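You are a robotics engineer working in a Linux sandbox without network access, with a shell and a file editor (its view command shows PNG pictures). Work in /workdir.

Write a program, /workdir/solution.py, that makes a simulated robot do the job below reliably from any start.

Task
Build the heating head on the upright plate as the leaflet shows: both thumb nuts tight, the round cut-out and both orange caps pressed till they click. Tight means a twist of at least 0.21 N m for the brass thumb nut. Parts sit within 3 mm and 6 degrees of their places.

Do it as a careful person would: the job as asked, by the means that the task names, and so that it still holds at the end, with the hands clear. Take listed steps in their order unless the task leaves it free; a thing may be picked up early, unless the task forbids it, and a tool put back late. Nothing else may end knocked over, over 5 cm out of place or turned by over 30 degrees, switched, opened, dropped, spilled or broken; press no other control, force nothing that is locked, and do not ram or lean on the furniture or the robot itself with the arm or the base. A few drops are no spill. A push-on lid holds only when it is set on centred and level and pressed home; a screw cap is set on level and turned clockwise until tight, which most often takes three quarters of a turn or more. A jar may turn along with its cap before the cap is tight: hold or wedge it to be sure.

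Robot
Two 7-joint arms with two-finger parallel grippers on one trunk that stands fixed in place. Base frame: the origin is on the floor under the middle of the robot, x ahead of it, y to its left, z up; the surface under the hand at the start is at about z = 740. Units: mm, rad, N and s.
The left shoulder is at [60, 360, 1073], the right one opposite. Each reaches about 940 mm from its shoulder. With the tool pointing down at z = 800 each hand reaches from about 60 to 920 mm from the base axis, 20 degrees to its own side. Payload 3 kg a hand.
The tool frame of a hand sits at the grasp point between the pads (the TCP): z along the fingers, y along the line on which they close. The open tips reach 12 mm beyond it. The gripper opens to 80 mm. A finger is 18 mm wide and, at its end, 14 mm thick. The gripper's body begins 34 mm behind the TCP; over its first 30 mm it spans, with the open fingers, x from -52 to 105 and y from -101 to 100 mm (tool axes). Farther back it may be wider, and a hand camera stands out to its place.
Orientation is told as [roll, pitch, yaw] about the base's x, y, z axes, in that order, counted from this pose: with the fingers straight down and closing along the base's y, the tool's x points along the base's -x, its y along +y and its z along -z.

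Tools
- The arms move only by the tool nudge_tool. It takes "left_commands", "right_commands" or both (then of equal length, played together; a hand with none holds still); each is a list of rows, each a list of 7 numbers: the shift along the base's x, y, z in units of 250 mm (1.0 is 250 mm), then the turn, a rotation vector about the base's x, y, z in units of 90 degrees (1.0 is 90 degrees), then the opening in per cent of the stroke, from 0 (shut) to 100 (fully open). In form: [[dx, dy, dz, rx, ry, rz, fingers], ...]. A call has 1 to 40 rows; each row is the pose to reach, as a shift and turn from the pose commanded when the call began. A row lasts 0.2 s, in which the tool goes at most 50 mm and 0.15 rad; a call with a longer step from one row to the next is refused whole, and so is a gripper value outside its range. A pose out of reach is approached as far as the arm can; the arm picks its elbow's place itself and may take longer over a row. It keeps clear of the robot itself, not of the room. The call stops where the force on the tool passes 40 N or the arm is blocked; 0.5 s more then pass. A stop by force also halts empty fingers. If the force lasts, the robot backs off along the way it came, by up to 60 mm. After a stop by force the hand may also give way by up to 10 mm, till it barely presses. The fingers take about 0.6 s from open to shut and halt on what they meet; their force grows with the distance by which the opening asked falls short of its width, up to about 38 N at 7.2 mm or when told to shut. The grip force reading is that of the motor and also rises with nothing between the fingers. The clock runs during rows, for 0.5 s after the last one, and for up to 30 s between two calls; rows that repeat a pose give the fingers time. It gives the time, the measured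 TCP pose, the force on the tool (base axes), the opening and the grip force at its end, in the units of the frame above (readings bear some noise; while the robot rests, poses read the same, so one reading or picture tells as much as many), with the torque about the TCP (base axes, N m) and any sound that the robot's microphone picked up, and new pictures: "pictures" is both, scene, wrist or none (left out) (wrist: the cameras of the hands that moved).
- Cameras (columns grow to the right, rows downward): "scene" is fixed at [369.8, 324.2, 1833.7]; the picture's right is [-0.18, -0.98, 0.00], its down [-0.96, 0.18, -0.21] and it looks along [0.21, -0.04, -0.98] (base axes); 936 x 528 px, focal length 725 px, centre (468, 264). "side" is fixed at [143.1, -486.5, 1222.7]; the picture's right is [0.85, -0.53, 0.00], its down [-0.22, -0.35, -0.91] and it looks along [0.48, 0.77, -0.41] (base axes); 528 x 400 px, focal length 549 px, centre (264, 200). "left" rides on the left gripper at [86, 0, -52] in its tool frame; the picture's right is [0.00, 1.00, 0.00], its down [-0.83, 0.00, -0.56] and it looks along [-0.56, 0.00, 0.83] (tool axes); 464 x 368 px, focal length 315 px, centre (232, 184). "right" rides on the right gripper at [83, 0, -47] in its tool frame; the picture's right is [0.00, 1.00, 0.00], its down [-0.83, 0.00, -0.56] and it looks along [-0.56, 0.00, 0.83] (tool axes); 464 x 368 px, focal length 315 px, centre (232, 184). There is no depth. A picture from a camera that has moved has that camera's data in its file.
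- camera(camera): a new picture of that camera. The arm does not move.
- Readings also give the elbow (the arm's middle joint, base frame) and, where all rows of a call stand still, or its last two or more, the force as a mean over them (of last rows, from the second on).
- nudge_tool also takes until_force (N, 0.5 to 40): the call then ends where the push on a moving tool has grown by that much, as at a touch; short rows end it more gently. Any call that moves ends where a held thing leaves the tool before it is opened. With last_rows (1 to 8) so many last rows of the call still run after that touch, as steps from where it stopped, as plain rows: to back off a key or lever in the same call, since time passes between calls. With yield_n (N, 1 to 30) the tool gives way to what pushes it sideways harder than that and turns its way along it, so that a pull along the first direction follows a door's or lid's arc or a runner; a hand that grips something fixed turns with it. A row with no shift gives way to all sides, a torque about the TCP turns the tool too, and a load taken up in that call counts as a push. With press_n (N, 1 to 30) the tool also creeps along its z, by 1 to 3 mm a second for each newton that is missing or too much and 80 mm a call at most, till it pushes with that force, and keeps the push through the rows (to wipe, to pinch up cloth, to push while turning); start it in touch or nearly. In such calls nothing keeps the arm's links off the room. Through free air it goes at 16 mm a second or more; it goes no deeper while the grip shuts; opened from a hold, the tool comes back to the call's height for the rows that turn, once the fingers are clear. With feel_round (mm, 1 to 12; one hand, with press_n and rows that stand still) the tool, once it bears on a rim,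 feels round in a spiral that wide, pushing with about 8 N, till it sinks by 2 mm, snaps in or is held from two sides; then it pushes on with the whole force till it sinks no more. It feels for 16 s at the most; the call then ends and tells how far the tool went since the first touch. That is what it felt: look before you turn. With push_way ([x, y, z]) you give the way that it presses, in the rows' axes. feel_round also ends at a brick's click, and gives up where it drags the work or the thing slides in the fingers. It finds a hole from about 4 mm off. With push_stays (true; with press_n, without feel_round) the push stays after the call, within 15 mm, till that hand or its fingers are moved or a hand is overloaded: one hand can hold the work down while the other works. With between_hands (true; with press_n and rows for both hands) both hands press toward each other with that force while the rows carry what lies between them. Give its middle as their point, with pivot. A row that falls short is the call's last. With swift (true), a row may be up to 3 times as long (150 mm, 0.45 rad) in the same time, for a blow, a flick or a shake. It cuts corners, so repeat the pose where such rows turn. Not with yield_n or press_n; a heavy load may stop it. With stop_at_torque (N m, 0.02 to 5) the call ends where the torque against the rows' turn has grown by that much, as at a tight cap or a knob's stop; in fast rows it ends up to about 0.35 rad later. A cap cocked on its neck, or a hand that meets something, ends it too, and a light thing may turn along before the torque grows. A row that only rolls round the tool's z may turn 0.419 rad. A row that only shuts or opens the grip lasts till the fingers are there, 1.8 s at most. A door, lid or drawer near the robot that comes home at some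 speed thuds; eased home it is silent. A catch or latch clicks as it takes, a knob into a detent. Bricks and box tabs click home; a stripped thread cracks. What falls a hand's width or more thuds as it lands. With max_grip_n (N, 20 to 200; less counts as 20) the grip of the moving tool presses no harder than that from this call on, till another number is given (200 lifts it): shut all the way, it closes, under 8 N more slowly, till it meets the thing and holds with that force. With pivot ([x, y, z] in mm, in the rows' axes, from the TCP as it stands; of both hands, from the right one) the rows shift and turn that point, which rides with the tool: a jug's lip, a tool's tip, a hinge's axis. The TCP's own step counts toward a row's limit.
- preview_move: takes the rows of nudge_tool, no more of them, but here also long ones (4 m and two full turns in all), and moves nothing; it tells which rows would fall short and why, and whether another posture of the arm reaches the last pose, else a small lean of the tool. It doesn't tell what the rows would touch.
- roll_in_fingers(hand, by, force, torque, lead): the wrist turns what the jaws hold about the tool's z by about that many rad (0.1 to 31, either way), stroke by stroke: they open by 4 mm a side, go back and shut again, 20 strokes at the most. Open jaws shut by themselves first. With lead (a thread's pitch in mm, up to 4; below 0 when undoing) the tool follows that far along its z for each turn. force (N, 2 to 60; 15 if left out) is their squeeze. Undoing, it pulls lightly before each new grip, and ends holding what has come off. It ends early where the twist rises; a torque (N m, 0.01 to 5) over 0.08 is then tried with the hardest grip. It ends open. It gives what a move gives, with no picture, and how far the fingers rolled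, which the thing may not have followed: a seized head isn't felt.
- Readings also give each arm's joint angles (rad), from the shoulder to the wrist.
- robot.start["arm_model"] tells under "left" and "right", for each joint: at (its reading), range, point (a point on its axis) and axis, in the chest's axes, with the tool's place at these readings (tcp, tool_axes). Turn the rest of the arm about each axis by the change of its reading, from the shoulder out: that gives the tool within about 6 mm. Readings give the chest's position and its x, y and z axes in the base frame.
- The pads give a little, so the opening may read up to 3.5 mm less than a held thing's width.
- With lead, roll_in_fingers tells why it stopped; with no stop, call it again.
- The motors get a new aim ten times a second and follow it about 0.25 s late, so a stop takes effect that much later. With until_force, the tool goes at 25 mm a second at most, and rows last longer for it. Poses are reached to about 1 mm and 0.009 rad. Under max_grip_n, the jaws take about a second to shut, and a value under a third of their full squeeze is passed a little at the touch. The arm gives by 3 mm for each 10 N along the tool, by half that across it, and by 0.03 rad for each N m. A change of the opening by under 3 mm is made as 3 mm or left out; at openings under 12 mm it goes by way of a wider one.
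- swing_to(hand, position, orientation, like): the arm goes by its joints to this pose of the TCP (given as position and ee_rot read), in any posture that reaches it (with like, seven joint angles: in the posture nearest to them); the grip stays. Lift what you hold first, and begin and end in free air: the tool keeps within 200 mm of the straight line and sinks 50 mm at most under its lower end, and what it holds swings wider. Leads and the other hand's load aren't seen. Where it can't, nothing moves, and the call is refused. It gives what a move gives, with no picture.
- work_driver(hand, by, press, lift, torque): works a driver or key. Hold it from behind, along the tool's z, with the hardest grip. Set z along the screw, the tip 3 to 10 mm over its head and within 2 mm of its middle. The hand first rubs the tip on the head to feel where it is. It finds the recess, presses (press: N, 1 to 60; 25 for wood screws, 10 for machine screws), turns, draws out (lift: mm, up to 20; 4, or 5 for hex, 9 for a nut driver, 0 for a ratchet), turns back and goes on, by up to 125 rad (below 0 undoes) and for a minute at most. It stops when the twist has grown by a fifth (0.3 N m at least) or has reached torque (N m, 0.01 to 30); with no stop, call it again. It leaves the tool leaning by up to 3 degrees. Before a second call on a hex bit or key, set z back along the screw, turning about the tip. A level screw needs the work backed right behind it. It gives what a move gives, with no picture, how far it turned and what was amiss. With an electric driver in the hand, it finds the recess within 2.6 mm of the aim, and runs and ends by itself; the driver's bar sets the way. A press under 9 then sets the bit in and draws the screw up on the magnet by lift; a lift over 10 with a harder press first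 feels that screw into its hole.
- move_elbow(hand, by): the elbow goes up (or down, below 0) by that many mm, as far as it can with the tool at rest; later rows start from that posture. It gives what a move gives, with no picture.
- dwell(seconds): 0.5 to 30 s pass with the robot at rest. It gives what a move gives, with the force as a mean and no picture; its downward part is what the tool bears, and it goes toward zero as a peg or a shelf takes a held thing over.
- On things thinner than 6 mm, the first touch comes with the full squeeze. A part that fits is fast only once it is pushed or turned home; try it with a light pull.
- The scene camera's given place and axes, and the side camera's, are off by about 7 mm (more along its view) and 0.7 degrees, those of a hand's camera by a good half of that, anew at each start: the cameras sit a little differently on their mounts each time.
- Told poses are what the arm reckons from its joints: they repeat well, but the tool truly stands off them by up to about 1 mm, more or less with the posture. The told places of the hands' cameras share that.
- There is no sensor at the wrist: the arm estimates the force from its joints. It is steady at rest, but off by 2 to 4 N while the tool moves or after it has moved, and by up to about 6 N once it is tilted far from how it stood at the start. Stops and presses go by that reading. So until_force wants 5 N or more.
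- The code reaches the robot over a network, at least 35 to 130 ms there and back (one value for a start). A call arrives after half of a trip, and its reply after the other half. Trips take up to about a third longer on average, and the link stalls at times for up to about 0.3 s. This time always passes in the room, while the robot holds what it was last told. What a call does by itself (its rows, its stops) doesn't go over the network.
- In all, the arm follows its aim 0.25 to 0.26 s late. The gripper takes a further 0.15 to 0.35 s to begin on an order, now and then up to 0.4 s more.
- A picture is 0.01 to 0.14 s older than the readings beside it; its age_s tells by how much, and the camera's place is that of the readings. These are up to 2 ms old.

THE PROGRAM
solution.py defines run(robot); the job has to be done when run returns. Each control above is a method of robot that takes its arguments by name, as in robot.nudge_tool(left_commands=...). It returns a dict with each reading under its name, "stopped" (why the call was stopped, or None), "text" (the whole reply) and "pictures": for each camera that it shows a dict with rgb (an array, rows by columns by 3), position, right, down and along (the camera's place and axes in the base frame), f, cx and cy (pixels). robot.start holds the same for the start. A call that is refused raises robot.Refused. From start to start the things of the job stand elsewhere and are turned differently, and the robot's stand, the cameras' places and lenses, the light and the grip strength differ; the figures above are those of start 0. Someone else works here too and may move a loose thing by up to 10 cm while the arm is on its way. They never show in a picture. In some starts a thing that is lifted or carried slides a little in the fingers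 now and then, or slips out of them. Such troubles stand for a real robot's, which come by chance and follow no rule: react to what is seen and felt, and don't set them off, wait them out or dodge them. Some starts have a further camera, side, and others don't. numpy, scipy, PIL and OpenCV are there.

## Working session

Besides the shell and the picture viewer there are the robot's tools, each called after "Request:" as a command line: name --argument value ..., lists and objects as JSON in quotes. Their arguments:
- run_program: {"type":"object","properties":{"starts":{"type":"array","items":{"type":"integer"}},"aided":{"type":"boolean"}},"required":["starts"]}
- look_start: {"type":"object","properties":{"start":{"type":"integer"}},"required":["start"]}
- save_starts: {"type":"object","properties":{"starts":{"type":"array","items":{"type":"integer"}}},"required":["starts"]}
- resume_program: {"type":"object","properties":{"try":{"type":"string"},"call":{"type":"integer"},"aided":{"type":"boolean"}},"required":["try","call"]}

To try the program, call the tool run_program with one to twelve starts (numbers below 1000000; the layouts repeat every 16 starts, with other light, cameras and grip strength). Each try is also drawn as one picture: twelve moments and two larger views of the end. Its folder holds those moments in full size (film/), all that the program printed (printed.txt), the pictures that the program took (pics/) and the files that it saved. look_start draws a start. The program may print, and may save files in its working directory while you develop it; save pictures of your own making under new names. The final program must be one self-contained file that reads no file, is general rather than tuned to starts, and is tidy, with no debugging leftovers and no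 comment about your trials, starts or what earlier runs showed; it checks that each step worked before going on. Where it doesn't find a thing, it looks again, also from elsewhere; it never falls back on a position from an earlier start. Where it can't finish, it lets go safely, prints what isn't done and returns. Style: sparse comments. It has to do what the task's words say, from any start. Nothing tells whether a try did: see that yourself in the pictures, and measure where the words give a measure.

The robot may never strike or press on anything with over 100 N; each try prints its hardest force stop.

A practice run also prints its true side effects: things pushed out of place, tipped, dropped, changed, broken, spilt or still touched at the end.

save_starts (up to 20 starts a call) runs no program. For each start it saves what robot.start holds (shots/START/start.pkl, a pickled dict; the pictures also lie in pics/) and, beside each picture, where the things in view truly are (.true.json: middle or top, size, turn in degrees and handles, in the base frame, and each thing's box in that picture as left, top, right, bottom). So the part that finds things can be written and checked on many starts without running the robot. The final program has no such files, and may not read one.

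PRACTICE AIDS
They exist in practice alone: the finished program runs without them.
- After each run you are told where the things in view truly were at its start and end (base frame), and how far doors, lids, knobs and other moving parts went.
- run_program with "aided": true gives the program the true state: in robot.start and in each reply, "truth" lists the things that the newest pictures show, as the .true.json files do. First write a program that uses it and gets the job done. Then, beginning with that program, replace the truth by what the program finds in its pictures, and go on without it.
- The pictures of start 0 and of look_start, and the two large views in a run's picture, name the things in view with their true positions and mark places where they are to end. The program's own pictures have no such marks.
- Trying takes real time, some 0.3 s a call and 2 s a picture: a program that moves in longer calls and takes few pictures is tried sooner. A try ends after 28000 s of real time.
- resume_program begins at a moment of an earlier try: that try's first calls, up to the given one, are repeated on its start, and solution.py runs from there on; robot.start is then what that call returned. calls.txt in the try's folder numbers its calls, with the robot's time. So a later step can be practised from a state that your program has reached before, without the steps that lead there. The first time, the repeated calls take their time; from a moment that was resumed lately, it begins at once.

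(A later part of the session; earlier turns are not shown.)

```bash
cd /workdir; cat src/b_arm.py src/c_sight.py | cut -c1-200
```

```text
# ---------------------------------------------------------------- arm

DOWN = pose(rotation=np.diag([-1.0, 1.0, -1.0]))
FULL_OPENING, TIP = 80.0, 12.0


def tool_pose(position, yaw=0.0, pitch=0.0, roll=0.0):
    """With the fingers down the camera lies towards -x; a positive pitch raises it."""
    return pose(position) @ turn(Z, yaw) @ turn(Y, pitch) @ turn(X, roll) @ DOWN


def blend(start, end, share):
    between = spin(rotvec(end @ inverse(start)) * share) @ start[:3, :3]
    return pose(start[:3, 3] + (end[:3, 3] - start[:3, 3]) * share, between)


def gap(start, end):
    return norm(end[:3, 3] - start[:3, 3]), norm(rotvec(end @ inverse(start)))


class Kinematics:
    def __init__(self, model, chest):
        self.zero = np.array(model["at"])
        self.axes = np.array([unit(axis) for axis in model["axis"]]) @ chest[:3, :3].T
        self.points = apply(chest, model["point"])
        self.tool = chest @ pose(model["tcp"], Rotation.from_matrix(np.transpose(model["tool_axes"])).as_matrix())
        self.low, self.high = np.transpose(model["range"])

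    def forward(self, joints):
        """For rows of joint angles: the tool poses, and each joint's axis and a point on it."""
        frame = np.tile(np.eye(4), (len(joints), 1, 1))
        axes, points = np.empty((2, len(joints), 7, 3))
        for i, (axis, point) in enumerate(zip(self.axes, self.points)):
            axes[:, i], points[:, i] = frame[:, :3, :3] @ axis, frame[:, :3, :3] @ point + frame[:, :3, 3]
            step = np.tile(np.eye(4), (len(joints), 1, 1))
            step[:, :3, :3] = Rotation.from_rotvec(np.outer(joints[:, i] - self.zero[i], axis)).as_matrix()
            step[:, :3, 3] = point - step[:, :3, :3] @ point
            frame = frame @ step
        return frame @ self.tool, axes, points

    def solve(self, targets):
        """Elbow-up postures for these tool poses, and each one's distance from trouble in rad."""
        targets = np.reshape(targets, (-1, 4, 4))
        offset = targets[:, :3, 3] - 200 * targets[:, :3, 2] - self.points[0]
        azimuth = np.arctan2(offset[:, 1], offset[:, 0])
        yaw = np.arctan2(-targets[:, 0, 1], targets[:, 1, 1])
        middle = (self.low[6] + self.high[6]) / 2
        joints = np.tile([0.0, 0.2, 0.0, 1.7, 0.0, 1.2, 0.0], (len(targets), 1))
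        joints[:, 0], joints[:, 6] = -azimuth, wrap(yaw - azimuth - middle) + middle
        ease = np.array([1, 1, 0.15, 1, 1, 1, 1])
        for _ in range(20):
            frames, axes, points = self.forward(joints)
            turned = Rotation.from_matrix(targets[:, :3, :3] @ frames[:, :3, :3].transpose(0, 2, 1))
            error = np.hstack([(targets[:, :3, 3] - frames[:, :3, 3]) / 400, turned.as_rotvec()])
            slopes = np.dstack([np.cross(axes, frames[:, None, :3, 3] - points) / 400, axes]) * ease[:, None]
            normal = slopes.transpose(0, 2, 1) @ slopes + 1e-3 * np.eye(6)
            step = ease * (slopes @ np.linalg.solve(normal, error[..., None]))[..., 0]
            joints = np.clip(joints + step / np.abs(step / 0.5).max(1, keepdims=True).clip(1), self.low, self.high)
        room = np.minimum(joints - self.low, self.high - joints).min(1)
        room = np.min([room, joints[:, 3] - 0.55, joints[:, 5] + 0.15], 0)
        return joints, np.where(np.abs(error).max(1) < 3e-3, room, -1.0)


class Arm:
    def __init__(self, robot, side):
        self.robot, self.side, self.reading = robot, side, robot.start
        self.opening, self.aim = self.width, self.pose

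    def read(self, name):
        return np.array(self.reading[f"{self.side}_{name}"], float)

    @property
    def pose(self):
        return pose(self.read("position"), Rotation.from_euler("xyz", self.read("ee_rot")).as_matrix()) @ DOWN

    @property
    def position(self):
        return self.read("position")

    @property
    def width(self):
        return float(self.read("width"))

    @property
    def force(self):
        return self.read("wrist_force")

    @property
    def joints(self):
        return self.read("joint angles")

    def call(self, control, **arguments):
        """Runs a control that leaves the tool at a place of its own choosing."""
        self.reading = getattr(self.robot, control)(hand=self.side, **arguments)
        self.aim = self.pose
        return self.reading["text"]

    def play(self, poses, **options):
        """One call with a row for each pose; tells why it ended early, if it did."""
        percent = np.clip(100 * self.opening / FULL_OPENING, 0, 100)
        rows = [[*(p[:3, 3] - self.aim[:3, 3]) / 250, *rotvec(p @ inverse(self.aim)) / (np.pi / 2), percent]
                for p in poses]
        self.reading = self.robot.nudge_tool(**{f"{self.side}_commands": np.array(rows).tolist()}, **options)
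        distance, angle = gap(self.pose, poses[-1])
        stopped = self.reading["stopped"]
        if stopped or "press_n" in options or "yield_n" in options:
            self.aim = self.pose
        elif distance > 1.3 + 0.3 * norm(self.force) or angle > 0.015:
            self.aim, stopped = self.pose, "off course"
        else:
            self.aim = blend(poses[-1], self.pose, 0.2 if norm(self.force) < 3 else 0)
        return stopped

    def move(self, *waypoints, step=40.0, rest=0, **options):
        """Straight lines through the waypoints; tells why the move ended early, if it did."""
        poses = [self.aim]
        for end in waypoints:
            start = poses[-1]
            distance, angle = gap(start, end)
            count = int(max(1, np.ceil(distance / step), np.ceil(angle / 0.13)))
            poses += [blend(start, end, (i + 1) / count) for i in range(count)]
        poses = poses[1:] + poses[-1:] * rest
        for first in range(0, len(poses), 36):
            stopped = self.play(poses[first:first + 36], **options)
            if stopped:
                return stopped
        return None

    def grip(self, opening, **options):
        self.opening = opening
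        self.play([self.aim] * 2, **options)


# ---------------------------------------------------------------- pictures

LAYERS = {"stem": (9, 12, 24), "e1": (9, 24, 24), "dn2": (1, 96, 32), "e2": (9, 32, 32), "dn3": (1, 128, 40),
          "e3": (9, 40, 40), "dn4": (1, 160, 40), "e4": (9, 40, 40), "f4": (9, 40, 40), "up3": (1, 40, 40),
          "d3": (9, 40, 40), "up2": (1, 40, 32), "d2": (9, 32, 32), "up1": (1, 32, 24), "d1": (9, 24, 32),
          "head": (1, 32, 25)}
LOOK_ALIKES = (("spacer", "washer", "cutout", "bush", "rod"), ("shield", "plate"), ("pad", "wood"),
               ("nut", "tag", "sensor"), ("tube", "flange"))
KIN = np.array([[a == b or any(a in group and b in group for group in LOOK_ALIKES) for b in CLASSES]
                for a in CLASSES])


@cache
def weights():
    """Per layer: the taps as signed bytes, then their scale and the biases as floats."""
    stream, layers = io.BytesIO(lzma.decompress(base64.b85decode("".join(WEIGHTS.split())))), {}
    for name, shape in LAYERS.items():
        taps = np.frombuffer(stream.read(np.prod(shape)), np.int8).reshape(shape)
        scale, bias = np.frombuffer(stream.read(4 * shape[2]), "<f2").astype(np.float32).reshape(2, -1)
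        layers[name] = taps * scale, bias
    return layers


def segment(rgb):
    """For each cell of 2 x 2 pixels, how likely each class and each kind of surface is."""
    def layer(name, x):
        taps, bias = weights()[name]
        if len(taps) == 1:
            return x @ taps[0] + bias
        height, width, padded = *x.shape[:2], np.pad(x, ((1, 1), (1, 1), (0, 0)))
        return sum((padded[i // 3:, i % 3:][:height, :width] @ tap for i, tap in enumerate(taps)), bias)

    def residual(name, x):
        return (layer(name, x) + x).clip(0)

    def down(name, x):
        return layer(name, np.dstack([x[::2, ::2], x[::2, 1::2], x[1::2, ::2], x[1::2, 1::2]])).clip(0)

    def up(name, x):
        return layer(name, x).repeat(2, 0).repeat(2, 1)

    height, width = rgb.shape[:2]
    rgb = np.pad(rgb, ((0, -height % 16), (0, -width % 16), (0, 0)), "edge")
    colours = np.log((rgb + 30.0) / (170, 160, 145)) @ np.transpose([(1, 1, 1), (6, -6, 0), (3, 3, -6)])
    first = residual("e1", down("stem", colours.astype(np.float32)))
    second = residual("e2", down("dn2", first))
    third = residual("e3", down("dn3", second))
    x = residual("f4", residual("e4", down("dn4", third)))
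    x = residual("d2", up("up2", residual("d3", up("up3", x) + third)) + second)
    scores = layer("head", layer("d1", up("up1", x) + first).clip(0))[:height // 2, :width // 2]
    return [(softmax(part, -1) * 255 + 0.5).astype(np.uint8) for part in np.split(scores, [len(CLASSES)], -1)]


def sample(image, points):
    """The image's values at these (column, row) points; zero outside of it."""
    return ndimage.map_coordinates(image, np.moveaxis(points[..., ::-1], -1, 0), np.float32, order=1)


class Camera(Thing):
    """The hand camera in the tool frame, with the gains that give the table its usual colour."""

    def __init__(self, frame, pictures):
        super().__init__("camera", frame, True, prism(rectangle(1, 1), -1, 1, "background"))
        self.gains = (160, 148, 127) / np.median([p["rgb"][::4, ::4] for p in pictures], (0, 1, 2)).clip(20)


class View:
    """A labelled picture of the hand camera."""

    def __init__(self, picture, tool, width, mount):
        self.classes, self.kinds = segment((picture["rgb"] * mount.gains).clip(0, 255))
        self.focal, self.centre = picture["f"] / 2, np.array([picture["cx"], picture["cy"]]) / 2 - 0.5
        self.size = np.array(self.kinds.shape[1::-1])
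        self.tool, self.width, self.mount = tool, width, mount
        self.fingers = Thing("fingers", np.eye(4), True, fingers(width))

    def camera(self, held=False):
        return self.mount.pose if held else self.tool @ self.mount.pose

    def to_camera(self, thing):
        return inverse(self.camera(thing.held)) @ thing.pose

    def project(self, points, held=False):
        """The cells that show these points, and their depths."""
        local = apply(inverse(self.camera(held)), points)
        return local[..., :2] / local[..., 2:].clip(5) * self.focal + self.centre, local[..., 2]

    def bounds(self, things, margin=0.0):
        corners = [apply(thing.pose, thing.shape.corners) for thing in things]
        cells = np.vstack([self.project(c, thing.held)[0] for c, thing in zip(corners, things)])
        return np.floor(cells.min(0) - margin).clip(0, self.size), np.ceil(cells.max(0) + margin).clip(0, self.size)


class Window:
    """The part of a view round some things (or all of it), with the other things drawn into it once."""

    def __init__(self, view, things, others, margin=10.0, detail=3):
        low, high = view.bounds(things, margin) if things else (np.zeros(2), view.size)
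        self.view, self.low, self.cells = view, low, (high - low).astype(int)
        self.scale = int(np.clip(170 / np.sqrt(self.cells.prod() + 1), 1, detail))
        self.region = np.s_[int(low[1]):int(high[1]), int(low[0]):int(high[0])]
        self.maps, self.backdrop = {}, (-1, 0, 0.0)
        if self.cells.min() > 3:
            near = [other for other in [*others, view.fingers] if other not in things and self.overlaps(other)]
            _, labels, nearness = self.draw(near)
            self.backdrop = -1, labels, nearness

    def overlaps(self, thing):
        low, high = self.view.bounds([thing])
        return (np.minimum(high, self.low + self.cells) > np.maximum(low, self.low)).all()

    def draw(self, things):
        """Per pixel: which of the things shows (-1 for none), the label and the inverse depth."""
        size = self.cells * self.scale
        if not things:
            return np.full(size[::-1], -1), np.zeros(size[::-1], int), np.zeros(size[::-1])
        mesh = join([thing.shape.at(self.view.to_camera(thing)) for thing in things])
        centre = (self.view.centre - self.low + 0.5) * self.scale - 0.5
        index, nearness = rasterize(mesh.triangles, self.view.focal * self.scale, centre, size)
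        owners = np.repeat(np.arange(len(things)), [len(thing.shape.labels) for thing in things])
        front = nearness > self.backdrop[2]
        return [np.where(front, new, old) for new, old in zip((owners[index], mesh.labels[index], nearness),
                                                              self.backdrop)]

    def likelihood(self, members, kind=None):
        """How likely each cell shows one of these classes, and that kind of surface if one is given."""
        key = members.tobytes(), kind
        if key not in self.maps:
            self.maps[key] = self.view.classes[self.region][..., members].sum(-1, np.float32) / 255
            if kind is not None:
                self.maps[key] *= self.view.kinds[self.region][..., kind] / np.float32(255)
        return self.maps[key]

    def resemblance(self, number):
        return 0.6 * self.likelihood(np.arange(len(CLASSES)) == number) + 0.4 * self.likelihood(KIN[number])

    def outline(self, things):
        """Points on the drawn edges: their things, cells, normals, depths and the labels on either side."""
        owners, labels, nearness = (a.ravel() for a in self.draw(things))
        width, height = self.cells * self.scale
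        keys, inner = owners * 100 + labels, np.zeros((height, width), bool)
        inner[3:-4, 3:-4] = True
        pairs = [np.flatnonzero((keys != np.roll(keys, -step)) & inner.ravel()) + [[0], [step]] for step in (1, width)]
        a, b = np.hstack(pairs)
        apart = np.abs(nearness[a] - nearness[b]) > (1 + 3 / (self.view.focal * self.scale * nearness[a] + 1e-9)
                                                     ) * nearness[a] * nearness[b]
        side_a, side_b = labels[a] % 3 == SIDE, labels[b] % 3 == SIDE
        first = np.where(apart | (side_a == side_b), nearness[a] > nearness[b], side_a) & (nearness[a] > 0)
        a, b = np.where(first, a, b), np.where(first, b, a)
        keep = np.flatnonzero((owners[a] >= 0) & (labels[a] != labels[b]) & (labels[a] > 2))
        keep = keep[::1 + len(keep) // (400 + 100 * len(things))]
        a, b = a[keep], b[keep]
        around = np.array([(i, j) for i in range(-2, 3) for j in range(-2, 3)])
        inside = keys[a[:, None] + around @ (1, width)] == keys[a, None]
        outside = keys[b[:, None] + around @ (1, width)] == keys[b, None]
        pixel_a, pixel_b = np.column_stack([a % width, a // width]), np.column_stack([b % width, b // width])
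        normals = (outside * 1.0 - inside) @ (around / (1 + 0.3 * (around ** 2).sum(1))[:, None]) + pixel_b - pixel_a
        normals /= np.linalg.norm(normals, axis=1, keepdims=True) + 1e-9
        cells = ((pixel_a + pixel_b) / 2 + 0.5) / self.scale - 0.5
        return owners[a], cells, normals, 1 / nearness[a], labels[a], labels[b]

    def search(self, cells, normals, inner, outer, reach):
        """How far along each normal the picture has that edge, and how plain it is there."""
        steps = np.linspace(-2 * reach, 2 * reach, 2 * int(2.5 * reach + 1) + 1)
        points = (cells[:, None] + normals[:, None] * steps[:, None]).clip(0, self.cells - 1)
        drops = np.zeros((len(cells), len(steps) - 1))
        for a, b in set(zip(inner, outer)):
            chosen, members = (inner == a) & (outer == b), KIN[a // 3]
            if a // 3 == b // 3:
                fall, rise = (np.diff(sample(self.likelihood(members, c % 3), points[chosen])) for c in (a, b))
                drops[chosen] = np.minimum(-fall, rise)
            else:
                members = np.arange(len(CLASSES)) == a // 3 if members[b // 3] else members
                drops[chosen] = -np.diff(sample(self.likelihood(members), points[chosen]))
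        places = (steps[1:] + steps[:-1]) / 2
        drops = drops.clip(0) * np.exp(-0.5 * (places / reach) ** 2)
        strength = drops.sum(1)
        return drops @ places / (strength + 1e-6), strength.clip(0, 1)

    def overlap(self, thing):
        """In cells: what is seen of the thing as drawn, what is drawn or seen, and what could be seen."""
        owners, labels, _ = self.draw([thing])
        shrink = partial(cv2.resize, dsize=self.cells, interpolation=cv2.INTER_AREA)
        common = either = 0.0
        for number in set(thing.shape.labels // 3) - {0}:
            drawn = shrink(np.float32((owners == 0) & (labels // 3 == number)))
            taken = shrink(np.float32((owners < 0) & KIN[number][labels // 3]))
            seen = self.resemblance(number)
            near = cv2.dilate(drawn, np.ones((9, 9), np.uint8)) * (1 - cv2.dilate(taken, np.ones((3, 3), np.uint8)))
            shared = np.minimum(drawn, seen)
            common, either = common + shared.sum(), either + (drawn + (seen - shared) * near).sum()
        kinds = np.dstack([shrink(np.float32((owners == 0) & (labels % 3 == kind))) for kind in range(3)])
        seen = self.view.kinds[self.region] / 255 * kinds.sum(2, keepdims=True)
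        shared = np.minimum(kinds, seen).sum((0, 1))
        return common, either, kinds.sum(), shared, np.maximum(kinds, seen).sum((0, 1))


def windows_on(things, views, others, **options):
    windows = [Window(view, things, others, **options) for view in views]
    return [window for window in windows if window.cells.min() > 3]


def agreement(thing, windows):
    """From 0 to 1, how well the pictures bear out a thing's pose; and how many cells of it they show."""
    if not windows:
        return 0.0, 0.0
    common, either, area, shared, kinds = (np.array(a) for a in zip(*[w.overlap(thing) for w in windows]))
    weight = 1 / np.sqrt(either + 20)
    shared, kinds = weight @ shared, weight @ kinds
    alike = (shared / (kinds + 1e-6)) @ np.sqrt(kinds) / (np.sqrt(kinds).sum() + 1e-6)
    return float(weight @ common / (weight @ either + 1e-6) * (0.5 + 0.5 * alike)), float(area.sum())


def fit(things, windows, spreads, reaches=(3, 2, 1.5, 1.2), mount_spread=None, play=0.4):
    """Moves the things, and the camera's mount if it has a spread, till their edges match the pictures.

    A spread tells how far a pose may be off, as shifts and turns along its frame's axes;
    `play` is how far the arm may be off its readings from one view to the next.
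    """
    movers = [*things, windows[0].view.mount] if windows else []
    spreads = np.vstack([np.broadcast_to(spreads, (len(things), 6)), mount_spread or [1e-6] * 6])
    stiffness, moved = 1 / spreads.ravel() ** 2, np.zeros(spreads.size)
    for reach in reaches if windows else ():
        matrix, vector = np.diag(stiffness), -stiffness * moved
        for window in windows:
            slopes, gaps = edge_equations(things, window, reach)
            whole = slopes.T @ np.column_stack([slopes, gaps])
            by_play = whole[:-3, -4:-1] @ np.linalg.inv(whole[-3:, -4:-1] + np.eye(3) / play ** 2)
            whole = whole[:-3] - by_play @ whole[-3:]
            matrix, vector = matrix + whole[:, :-4], vector + whole[:, -1]
        step = np.linalg.solve(matrix, vector).reshape(-1, 6)
        step /= (np.linalg.norm(step[:, 3:], axis=1, keepdims=True) / 0.35).clip(1)
        moved += step.ravel()
        for mover, twist in zip(movers[:len(movers) - (mount_spread is None)], step):
            mover.move(twist)


def edge_equations(things, window, reach):
    """Weighted rows that tie the edges' gaps to moves of the things, of the mount and of the whole view."""
    view = window.view
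    owners, cells, normals, depths, inner, outer = window.outline(things)
    gaps, weight = window.search(cells, normals, inner, outer, reach)
    rays = np.column_stack([(cells + window.low - view.centre) / view.focal, np.ones(len(cells))])
    pulls = np.column_stack([normals, -(normals * rays[:, :2]).sum(1)]) * (view.focal / depths)[:, None]
    points, slopes = rays * depths[:, None], np.zeros((len(cells), 6 * len(things) + 9))
    for number, thing in enumerate(things):
        own, camera = owners == number, view.camera(thing.held)
        pull = pulls[own] @ camera[:3, :3].T
        slopes[own, 6 * number:6 * number + 6] = np.hstack([pull, np.cross(apply(camera, points[own]) - thing.centre,
                                                                           pull)])
        slopes[own, -3:] = 0 if thing.held else pull
        weight[own] *= min(1 / window.scale, 60 / (own.sum() + 1))
    slopes[:, -9:-3] = -np.hstack([pulls @ view.mount.pose[:3, :3].T, np.cross(points, pulls) @ view.mount.pose[:3, :3].T])
    scale = np.sqrt(weight / (1 + (2 * gaps / reach) ** 2)) / 0.5
    return slopes * scale[:, None], gaps * scale
```

```bash
cd /workdir; cat src/d_plan.py
```

```text
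# ---------------------------------------------------------------- free space

CORNER, CELLS = np.array([150, -400]), np.array([950, 1500])
WORKTOP = np.array([(290, -200), (900, 950)])
PITCH_RANGE = (-31 * DEG, 50 * DEG)


def on_worktop(points, margin):
    return ((points[..., :2] > WORKTOP[0] + margin) & (points[..., :2] < WORKTOP[1] - margin)).all(-1)


def surface(low, high, spacing):
    """Points over the faces of a box."""
    ticks = [np.linspace(a, b, int(np.ceil((b - a) / spacing)) + 1) for a, b in zip(low, high)]
    grid = np.stack(np.meshgrid(*ticks), -1).reshape(-1, 3)
    return grid[((grid == low) | (grid == high)).any(1)]


def finger_points(width, slack):
    """What the fingers sweep as they shut on a thing of that width, from `slack` further out."""
    inner, outer = width / 2, width / 2 + slack
    one = [surface((-9, inner, -6), (9, outer + 14, TIP), 3)]
    one += [surface((-10.5, inner + 0.3 * back, -back), (10.5, outer + min(26, 11 + 0.6 * back), -back), 4)
            for back in range(10, 36, 4)]
    return np.vstack([np.vstack(one), np.vstack(one) * (1, -1, 1)])


BODY = np.vstack([surface((-18, -101, -50), (18, 101, -34), 7), surface((-24, -101, -92), (24, 101, -56), 9),
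                  surface((-53, -19, -80), (-24, 19, -42), 8), surface((24, -9, -72), (88, 9, -54), 8),
                  apply(pose((86, 0, -52)) @ turn(Y, -34 * DEG), surface((-12, -13, -23), (12, 13, 2), 7))])
WRIST = np.vstack([loop(circle(radius, 36), -back) for back, radius in ((96, 34), (106, 45), (125, 45), (150, 47),
                                                                         (175, 50), (205, 54))])
BOWL = np.array([(np.cos(2.4 * i) * np.sin(a), np.sin(2.4 * i) * np.sin(a), -np.cos(a))
                 for i, a in enumerate(np.arccos(np.linspace(1, 0, 45)))])


def link_points(kinematics, joints):
    """The underside of the links above the hand, as a chain of balls."""
    tools, axes, points = kinematics.forward(joints)
    along, forearm, hinge, wrist = tools[:, :3, 2], axes[:, 4], axes[:, 5], points[:, 5]
    neck = tools[:, :3, 3] - 207 * along
    balls = [((neck + wrist) / 2, 50), (wrist, 55), (wrist + 40 * hinge, 55), (wrist + 80 * hinge, 52),
             (wrist + 75 * hinge + 60 * forearm, 40)]
    balls += [(wrist + back * forearm + 30 * hinge, 65) for back in (130, 190, 250)]
    return np.hstack([centre[:, None] + radius * BOWL for centre, radius in balls])


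class Terrain:
    """The height of all that stands about. A hand that is clear of it is also clear further up."""

    def __init__(self, things, clutter=TABLE):
        points = np.vstack([np.zeros((0, 3, 3)), *[thing.mesh.triangles for thing in things]])
        depth = 1e4 / (points[..., 2:] - 600)
        _, near = rasterize(np.dstack([(points[..., 1::-1] - CORNER[::-1]) * depth, depth]), 1, (0, 0), CELLS[::-1])
        self.maps = {0: np.maximum(600 + 1e4 * near, clutter).astype(np.float32)}

    def heights(self, points, margin=0):
        if margin not in self.maps:
            disc = np.hypot(*np.indices((2 * margin + 1,) * 2) - margin) < margin + 0.4
            self.maps[margin] = cv2.dilate(self.maps[0], disc.astype(np.uint8))
        cells = (points[..., :2] - CORNER + 0.5).astype(int).clip(0, CELLS - 1)
        return self.maps[margin][cells[..., 0], cells[..., 1]]

    def sink(self, points, margin):
        return (self.heights(points, margin) - points[..., 2]).max(-1)

    def lift(self, tools, points, margin):
        """How far each tool pose has to rise for these points of it to be clear."""
        return self.sink(points @ tools[:, :3, :3].transpose(0, 2, 1) + tools[:, None, :3, 3], margin)

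    def hand_lift(self, tools, width, slack, margin, headroom=1.0):
        return np.maximum(self.lift(tools, finger_points(width, slack), margin) + headroom,
                          self.lift(tools, np.vstack([BODY, WRIST]), margin + 3) + margin + 1)

    def arm_lift(self, kinematics, joints, margin):
        return self.sink(link_points(kinematics, joints), margin) + margin / 2


def raised(tools, lifts):
    result = np.array(tools)
    result[..., 2, 3] += lifts
    return result


def strain(tools, terrain, kinematics):
    """What tool poses cost by bringing the arm near its limits or its links near things."""
    joints, room = kinematics.solve(tools)
    costs = 10 * (0.35 - room).clip(0) + (0.3 * terrain.arm_lift(kinematics, joints, 14)).clip(0, 8)
    return np.where((room < 0.08) | (terrain.arm_lift(kinematics, joints, 3) > 0), np.inf, costs)


def first_fit(tools, costs, terrain, kinematics):
    """The least cost, the arm's strain included, and the number of the tool pose that has it."""
    best, order = (np.inf, None), np.argsort(costs)[:np.isfinite(costs).sum()]
    for first in range(0, min(len(order), 1500), 60):
        batch = order[first:first + 60]
        if costs[batch[0]] >= best[0]:
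            break
        total = costs[batch] + strain(tools[batch], terrain, kinematics)
        if total.min() < best[0]:
            best = total.min(), batch[total.argmin()]
    return best


def tool_grid(yaws, pitches, rolls=(0,), *extras):
    """Tool poses at the origin for all combinations of these angles in degrees, and those combinations."""
    yaw, pitch, roll, *extras = (a.ravel() for a in np.meshgrid(yaws, pitches, rolls, *extras))
    angles = np.array([yaw, roll, pitch]) * DEG
    tools = np.tile(np.eye(4), (len(yaw), 1, 1))
    tools[:, :3, :3] = Rotation.from_euler("ZXY", angles.T).as_matrix() @ DOWN[:3, :3]
    return tools, angles[0], angles[2], angles[1], *extras


def plan_view(target, distance, terrain, kinematics, mount, start, earlier=()):
    """A tool pose that shows a point from about that far, and from another side than the earlier eyes did."""
    tools, _, _, _, far = tool_grid(np.arange(0, 360, 20), (-10, 5, 20, 35), (0,), (1, 1.25, 1.55, 1.9, 2.4))
    back = tools[:, :3, :3] @ mount[:3, :3] @ unit((0, 0.1, -1))
    tools[:, :3, 3] = target + back * distance * far[:, None] - tools[:, :3, :3] @ mount[:3, 3]
    sight = target + back[:, None] * np.arange(12, distance, 5)[:, None]
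    turned = np.arccos(((tools[:, :3, :3] * start[:3, :3]).sum((1, 2)) / 2 - 0.5).clip(-1, 1))
    costs = 4 * (far - 1) + 0.4 * turned + 2 * (0.85 - back[:, 2]).clip(0)
    costs += 3.0 * (terrain.sink(sight, 0) > 0) + 3.0 * (terrain.sink(sight, 9) > 0)
    for eye in earlier:
        costs += 5 * np.exp((back @ unit(eye - target) - 1) / 0.1)
    costs[terrain.hand_lift(tools, 40, 20, 9, 12) > 0] = np.inf
    _, index = first_fit(tools, costs, terrain, kinematics)
    return None if index is None else tools[index]


def plan_route(start, joints, end, terrain, kinematics, opening, load):
    """Waypoints that rise and cross over to a pose; they turn the wrist the way it can go."""
    path = kinematics.forward(np.linspace(joints, kinematics.solve(end)[0][0], 25))[0]
    path[:, :3, 3] += np.linspace(start[:3, 3] - path[0, :3, 3], end[:3, 3] - path[-1, :3, 3], len(path))
    path[0], path[-1] = start, end
    steps = np.array([gap(a, b) for a, b in zip(path, path[1:])]).sum(0)
    margin = 3 if gap(start, raised(end, start[2, 3] - end[2, 3]))[0] < 10 and steps[1] < 0.1 else 12
    dense = np.array([blend(a, b, share) for a, b in zip(path, path[1:]) for share in (0, 0.33, 0.67)])
    points = np.vstack([finger_points(opening, 0)[::3], BODY, WRIST, load])
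    lifts = np.maximum(terrain.lift(dense, points, margin) + margin,
                       terrain.arm_lift(kinematics, kinematics.solve(path)[0], 20).repeat(3)[:-3])
    height = max(start[2, 3], end[2, 3], (dense[:, 2, 3] + lifts).max())
    count = int(np.clip(max(steps[0] / 36, steps[1] / 0.12) + 2, 2, len(path)))
    across = [blend(path[int(i)], path[min(int(i) + 1, len(path) - 1)], i % 1)
              for i in np.linspace(0, len(path) - 1, count)]
    return [raised(tool, height - tool[2, 3]) for tool in across]


# ---------------------------------------------------------------- grasps

@dataclass
class Hold:
    """How a part is held: all in its own frame."""
    width: float
    zone: tuple
    tips: float
    across: np.ndarray = None
    centre: tuple = (0, 0)
    slides: tuple = (0, -3, 3, -6, 6)
    lean: float = 11 * DEG


LONG = {"across": X, "slides": (0, -10, 10, -22, 22, -35, 35, -46, 46, -56, 56)}
HOLDS = {
    "element": Hold(42, (66, 118), 102, Y, slides=(0,), lean=42 * DEG),
    "link": Hold(13, (22, 36.5), 26, lean=21 * DEG), "sensor": Hold(13, (30, 42), 32, lean=21 * DEG),
    "bead": Hold(15, (0.7, 12.3), 3), "spacer": Hold(16, (0.7, 17.3), 6),
    "shield": Hold(53, (0, 12), 1.5, **LONG), "pad": Hold(44, (0, 10), 1.5, **LONG),
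    "flange": Hold(50, (0, 10), 1.5, **LONG),
    "tag": Hold(15.5, (1, 9), 1.5, Y, (-28.5, 0), (0, -3, 3, 6, 9, 12, 14)),
    "washer": Hold(16, (0, 1.8), -1, slides=(0, -3, 3)),
    "nut": Hold(28, (5.7, 14.3), 7, lean=5 * DEG), "cutout": Hold(16, (0.8, 16), 5),
    "bush": Hold(15, (8, 18.3), 9.5), "cap": Hold(13, (0, 14), 3),
}
STUBBY = ("bead", "spacer", "nut", "cutout", "bush", "cap")
RACK_PLACES = {"element": (30, 0, 4), "link": (-28, 22, 14), "sensor": (-28, 62, 6)}
CLEARANCES = ((5.0, 3, 0.0), (3.5, 2, 1.0), (2.0, 1, 3.0))
TOPPLES, TWO_STAGES = 20 * DEG, 11.0


@dataclass
class Grasp:
    """A firm grasp squares the part up in the jaws; any other only serves to move it."""
    tool: np.ndarray
    opening: float
    cost: float
    firm: bool = True


def overhang(tools):
    """How far the pads reach below the TCP."""
    return 9 * np.abs(tools[..., 2, 0]) - TIP * tools[..., 2, 2]


def righting_pitch(name, in_hand):
    """The hand's pitch at which a part that is held like this stands upright."""
    axis = in_hand[..., :3, 2]
    if name in EITHER_WAY_UP:
        axis = axis * np.where(axis[..., 2:] > 0, -1, 1)
    return np.arctan2(axis[..., 0], -axis[..., 2])


def grasp_candidates(thing, firm):
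    """Tool poses round a part, the line that each one grips, and what it costs by its awkwardness alone."""
    hold, axis = HOLDS[thing.name], thing.pose[:3, 2]
    across = np.cross(Z, axis) if hold.across is None else thing.pose[:3, :3] @ hold.across
    any_skew = not firm and thing.name in STUBBY
    yaws = heading(across) / DEG + (np.arange(0, 360, 10) if any_skew or hold.across is None and abs(axis[2]) > 0.98
                                    else np.add.outer((-90, 90), (0, -8, 8)).ravel())
    rolls = (0, -7, 7, -14, 14) if firm else (0, -12, 12, -22, 22)
    tools, yaw, pitch, roll, slide = tool_grid(yaws, (0, -10, 10, -20, 20, -30, 30, 40, 50), rolls, hold.slides)
    closing = tools[:, :3, 1]
    skew = np.arcsin(np.abs(closing @ axis).clip(0, 1)) if hold.across is None else np.arccos(
        np.abs(closing @ across).clip(0, 1))
    low, high = hold.zone
    line = apply(thing.pose, [(*hold.centre, z) for z in np.linspace(max(low, high - 18), high, 15)])
    way = np.column_stack([np.cos(yaw), np.sin(yaw), 0 * yaw]) if hold.across is None else np.cross(axis, across)
    sideways = way * slide[:, None]
    tips = apply(thing.pose, (*hold.centre, hold.tips))[2] if axis[2] > 0.9 else line[:, 2].min() - 5
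    tools[:, :3, 3] = line.mean(0) + sideways - (TIP - 2 if thing.name == "washer" else 3) * tools[:, :3, 2]
    tools[:, 2, 3] = tips + overhang(tools)
    lines = line + sideways[:, None] * (hold.across is not None)
    costs = 1.5 * np.abs(pitch) + 3 * np.abs(roll) + np.abs(slide) * (0.06 if hold.across is X else 0.25)
    costs += 14 * skew if firm else TWO_STAGES + 1 + 5 * np.minimum(skew, np.pi / 2 - skew)
    costs += 3 * (np.abs(slide) > 25)
    keep = skew < (np.inf if any_skew else (16 if firm else 40) * DEG)
    return tools[keep], lines[keep], costs[keep]


def regrasp_costs(thing, tools):
    """What it costs that a part cannot go straight to its place from these grasps."""
    hold = HOLDS[thing.name]
    in_hand = np.linalg.inv(tools) @ thing.pose
    pitch = righting_pitch(thing.name, in_hand)
    rest = pitch.clip(*PITCH_RANGE)
    up = np.column_stack([np.sin(rest), 0 * rest, -np.cos(rest)])
    foot = in_hand[:, :3, :3] @ (*hold.centre, 0) + in_hand[:, :3, 3]
    fall = (foot * up).sum(1) + 9 * np.abs(up[:, 0]) - TIP * up[:, 2] + 1
    fall, tilt = fall.clip(0) * (thing.name not in EITHER_WAY_UP), np.abs(pitch - rest)
    stays_over = (np.abs(pitch) > 100 * DEG) * 3 * tilt
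    costs = np.where(tilt < TOPPLES, 3 + 12 * tilt + 0.6 * fall, TWO_STAGES + stays_over * (thing.pose[2, 2] < -0.5))
    return (np.abs(pitch) > hold.lean) * costs


def plan_grasp(thing, terrain, kinematics):
    """The best way to take a part from a terrain that leaves it out; None if there is no room."""
    hold, best = HOLDS[thing.name], None
    length, headroom = min(hold.zone[1] - hold.zone[0], 18), -0.5 if thing.name == "washer" else 1.0
    for firm in (True, False):
        tools, lines, costs = grasp_candidates(thing, firm)
        width = hold.width if firm else np.hypot(hold.width, np.ptp(thing.shape.corners[:, 2]) * (thing.name in STUBBY))
        for tool in thing.shunned:
            costs += 3 * (np.abs(tools[:, :3, 1] @ tool[:3, 1]) > 0.93) + (tools[:, :3, 0] @ tool[:3, 0] > 0.98)
        batches = np.array_split(np.argsort(costs), 1 + len(costs) // 300)
        for batch, (slack, margin, penalty) in itertools.product(batches, CLEARANCES):
            if not len(batch) or best and costs[batch[0]] + penalty >= best.cost:
                continue
            lifts = terrain.lift(tools[batch], finger_points(width, slack)[::5], margin) + headroom
            near = batch[lifts < (16 if thing.pose[2, 2] < 0.9 else hold.zone[1] - hold.tips)]
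            if not len(near):
                continue
            poses = raised(tools[near], terrain.hand_lift(tools[near], width, slack, margin, headroom).clip(0))
            local = (lines[near] - poses[:, None, :3, 3]) @ poses[:, :3, :3]
            share = ((np.abs(local[..., 0]) < 8) & (local[..., 2] > -6)
                     & (local[..., 2] < TIP + 2 * (not firm))).mean(1)
            total = costs[near] + penalty + firm * regrasp_costs(thing, poses)
            total += 5 * (1 - share * length / min(0.85 * length, 9)).clip(0)
            total[share * length < min(0.7 * length, 3.5)] = np.inf
            cost, index = first_fit(poses, total, terrain, kinematics)
            if index is not None and (not best or cost < best.cost):
                best = Grasp(poses[index], min(width + 2 * slack, FULL_OPENING), cost, firm)
    return best


def squared_up(name, in_hand):
    """Where the shutting jaws bring a part that stood like this between them."""
    hold = HOLDS[name]
    middle = apply(in_hand, (*hold.centre, np.mean(hold.zone)))
    way = in_hand[:3, :3] @ (Z if hold.across is None else hold.across)
    aligned = unit(way * (1, 0, 1)) if hold.across is None else Y * np.sign(way[1])
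    swing = spin(unit(np.cross(way, aligned)) * angle_between(way, aligned))
    return pose(middle * (1, 0, 1), swing) @ pose(-middle) @ in_hand


def plan_release(part, goals, terrain, kinematics, most, costs=0.0):
    """The best tool pose that brings a held part to one of these poses, or at most `most` above it."""
    tools, width, best = np.asarray(goals) @ inverse(part.pose), part.gripped, None
    for slack, margin, penalty in ((4.0, 2, 0.0), (2.5, 1, 1.0)):
        lifts = terrain.hand_lift(tools, width, slack, margin, 0.3).clip(0)
        total = np.where(lifts <= most, costs + penalty + 0.15 * lifts, np.inf)
        cost, index = first_fit(raised(tools, lifts), total, terrain, kinematics)
        if index is not None and (not best or cost < best.cost):
            best = Grasp(raised(tools[index], lifts[index]), width + 2 * slack, cost)
    return best


def open_spots(terrain, near, radius, shoulder):
    """Bare places on the table that the hand gets at from all sides, and what each costs."""
    heights = terrain.maps[0][::5, ::5]
    places = np.moveaxis(np.indices(heights.shape), 0, -1) * 5.0 + CORNER
    room = [5 * ndimage.distance_transform_edt(heights < TABLE + above) for above in (2, 25, 60)]
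    costs = (0.15 * (radius + 35 - room[0]).clip(0) + 0.03 * (100 - room[1]).clip(0) + 0.03 * (160 - room[2]).clip(0)
             + 0.02 * (np.abs(np.linalg.norm(places - shoulder[:2], axis=-1) - 470) - 70).clip(0)
             + 0.003 * np.linalg.norm(places - near[:2], axis=-1))
    costs[(room[0] < radius + 8) | ~on_worktop(places, 90)] = np.inf
    for _ in range(4):
        best = np.unravel_index(costs.argmin(), costs.shape)
        yield places[best], costs[best]
        costs[np.linalg.norm(places - places[best], axis=-1) < 50] = np.inf


def plan_set_down(part, tool, terrain, kinematics):
    """How to put a held part on a bare place: upright if the hand can tilt that far, else as it is."""
    pitch, upright = np.arcsin(tool[2, 0]), righting_pitch(part.name, part.pose)
    nearest = np.clip(upright, *PITCH_RANGE)
    if part.firm and (abs(upright - nearest) < TOPPLES or abs(wrap(upright - pitch)) > 120 * DEG):
        pitch = nearest
    goals, costs = [], []
    for spot, cost in open_spots(terrain, tool[:3, 3], part.shape.radius, kinematics.points[0]):
        for yaw in np.arange(0, 360, 15) * DEG:
            goal = Thing(part.name, tool_pose((0, 0, 0), yaw, pitch) @ part.pose)
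            goals.append(shift(*spot - goal.centre[:2], TABLE - goal.mesh.triangles[..., 2].min()) @ goal.pose)
            costs.append(cost + 0.3 * gap(tool, tool_pose(tool[:3, 3], yaw, pitch))[1])
    return plan_release(part, goals, terrain, kinematics, 25, np.array(costs))


def plan_drag(part, terrain, kinematics):
    """Tool poses from and to which the shut fingers can slide a part, to where it can be grasped."""
    points, paths = part.mesh.triangles.reshape(-1, 3), []
    floor, slides = points[:, 2].min(), (0, -55, 55) if HOLDS[part.name].across is X else (0,)
    for angle, distance in itertools.product(np.arange(0, 360, 15) * DEG, (25, 50, 90, 140)):
        path = np.outer(np.linspace(0, distance, 2 + distance // 6), (np.cos(angle), np.sin(angle), 0))
        if (terrain.heights(points[::3] + path[1:, None], 4 * (distance > 25)).max() < floor + 2
                and on_worktop(part.centre + path[-1], 30)):
            paths.append(path)
    tall = np.argwhere(terrain.maps[0][::5, ::5] > floor + 25) * 5 + CORNER
    paths.sort(key=lambda p: norm(p[-1]) / 8 - np.linalg.norm(tall - (part.centre + p[-1])[:2], axis=1).min(initial=130))
    tools, _, pitch, roll, slide = tool_grid(np.arange(0, 360, 15), np.arange(-28, 50, 7), (0, -10, 10), slides)
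    spots = part.centre + np.outer(slide, part.pose[:3, 1])
    tools[:, :3, 3] = spots - TIP * tools[:, :3, 2]
    tools[:, 2, 3] = Terrain([part]).heights(spots, 8) + overhang(tools)
    costs = 3 * np.abs(pitch) + 5 * np.abs(roll) + strain(tools, terrain, kinematics)
    costs[terrain.hand_lift(tools, 0, 0, 2, 0) > 0] = np.inf
    chosen, best = np.argsort(costs)[:60], (np.inf, None)
    for path in paths[:30 * np.isfinite(costs).any()]:
        along = np.array([pose(step) @ tools[chosen] for step in path[::-3]]).reshape(-1, 4, 4)
        worst = np.where(terrain.hand_lift(along, 0, 0, 2, 0) > 0, np.inf, strain(along, terrain, kinematics))
        total = costs[chosen] + worst.reshape(-1, len(chosen)).max(0) + 0.01 * norm(path[-1])
        total += 0.02 * np.abs(slide[chosen]) * (2 - np.sign(slide[chosen]) * (unit(path[-1]) @ part.pose[:3, 1]))
        moved, tool = Thing(part.name, pose(path[-1]) @ part.pose), tools[chosen[total.argmin()]]
        grasp = total.min() < best[0] and plan_grasp(moved, terrain, kinematics)
        if grasp and total.min() + grasp.cost < best[0]:
            best = total.min() + grasp.cost, (tool, pose(path[-1]) @ tool)
    return best[1]
```

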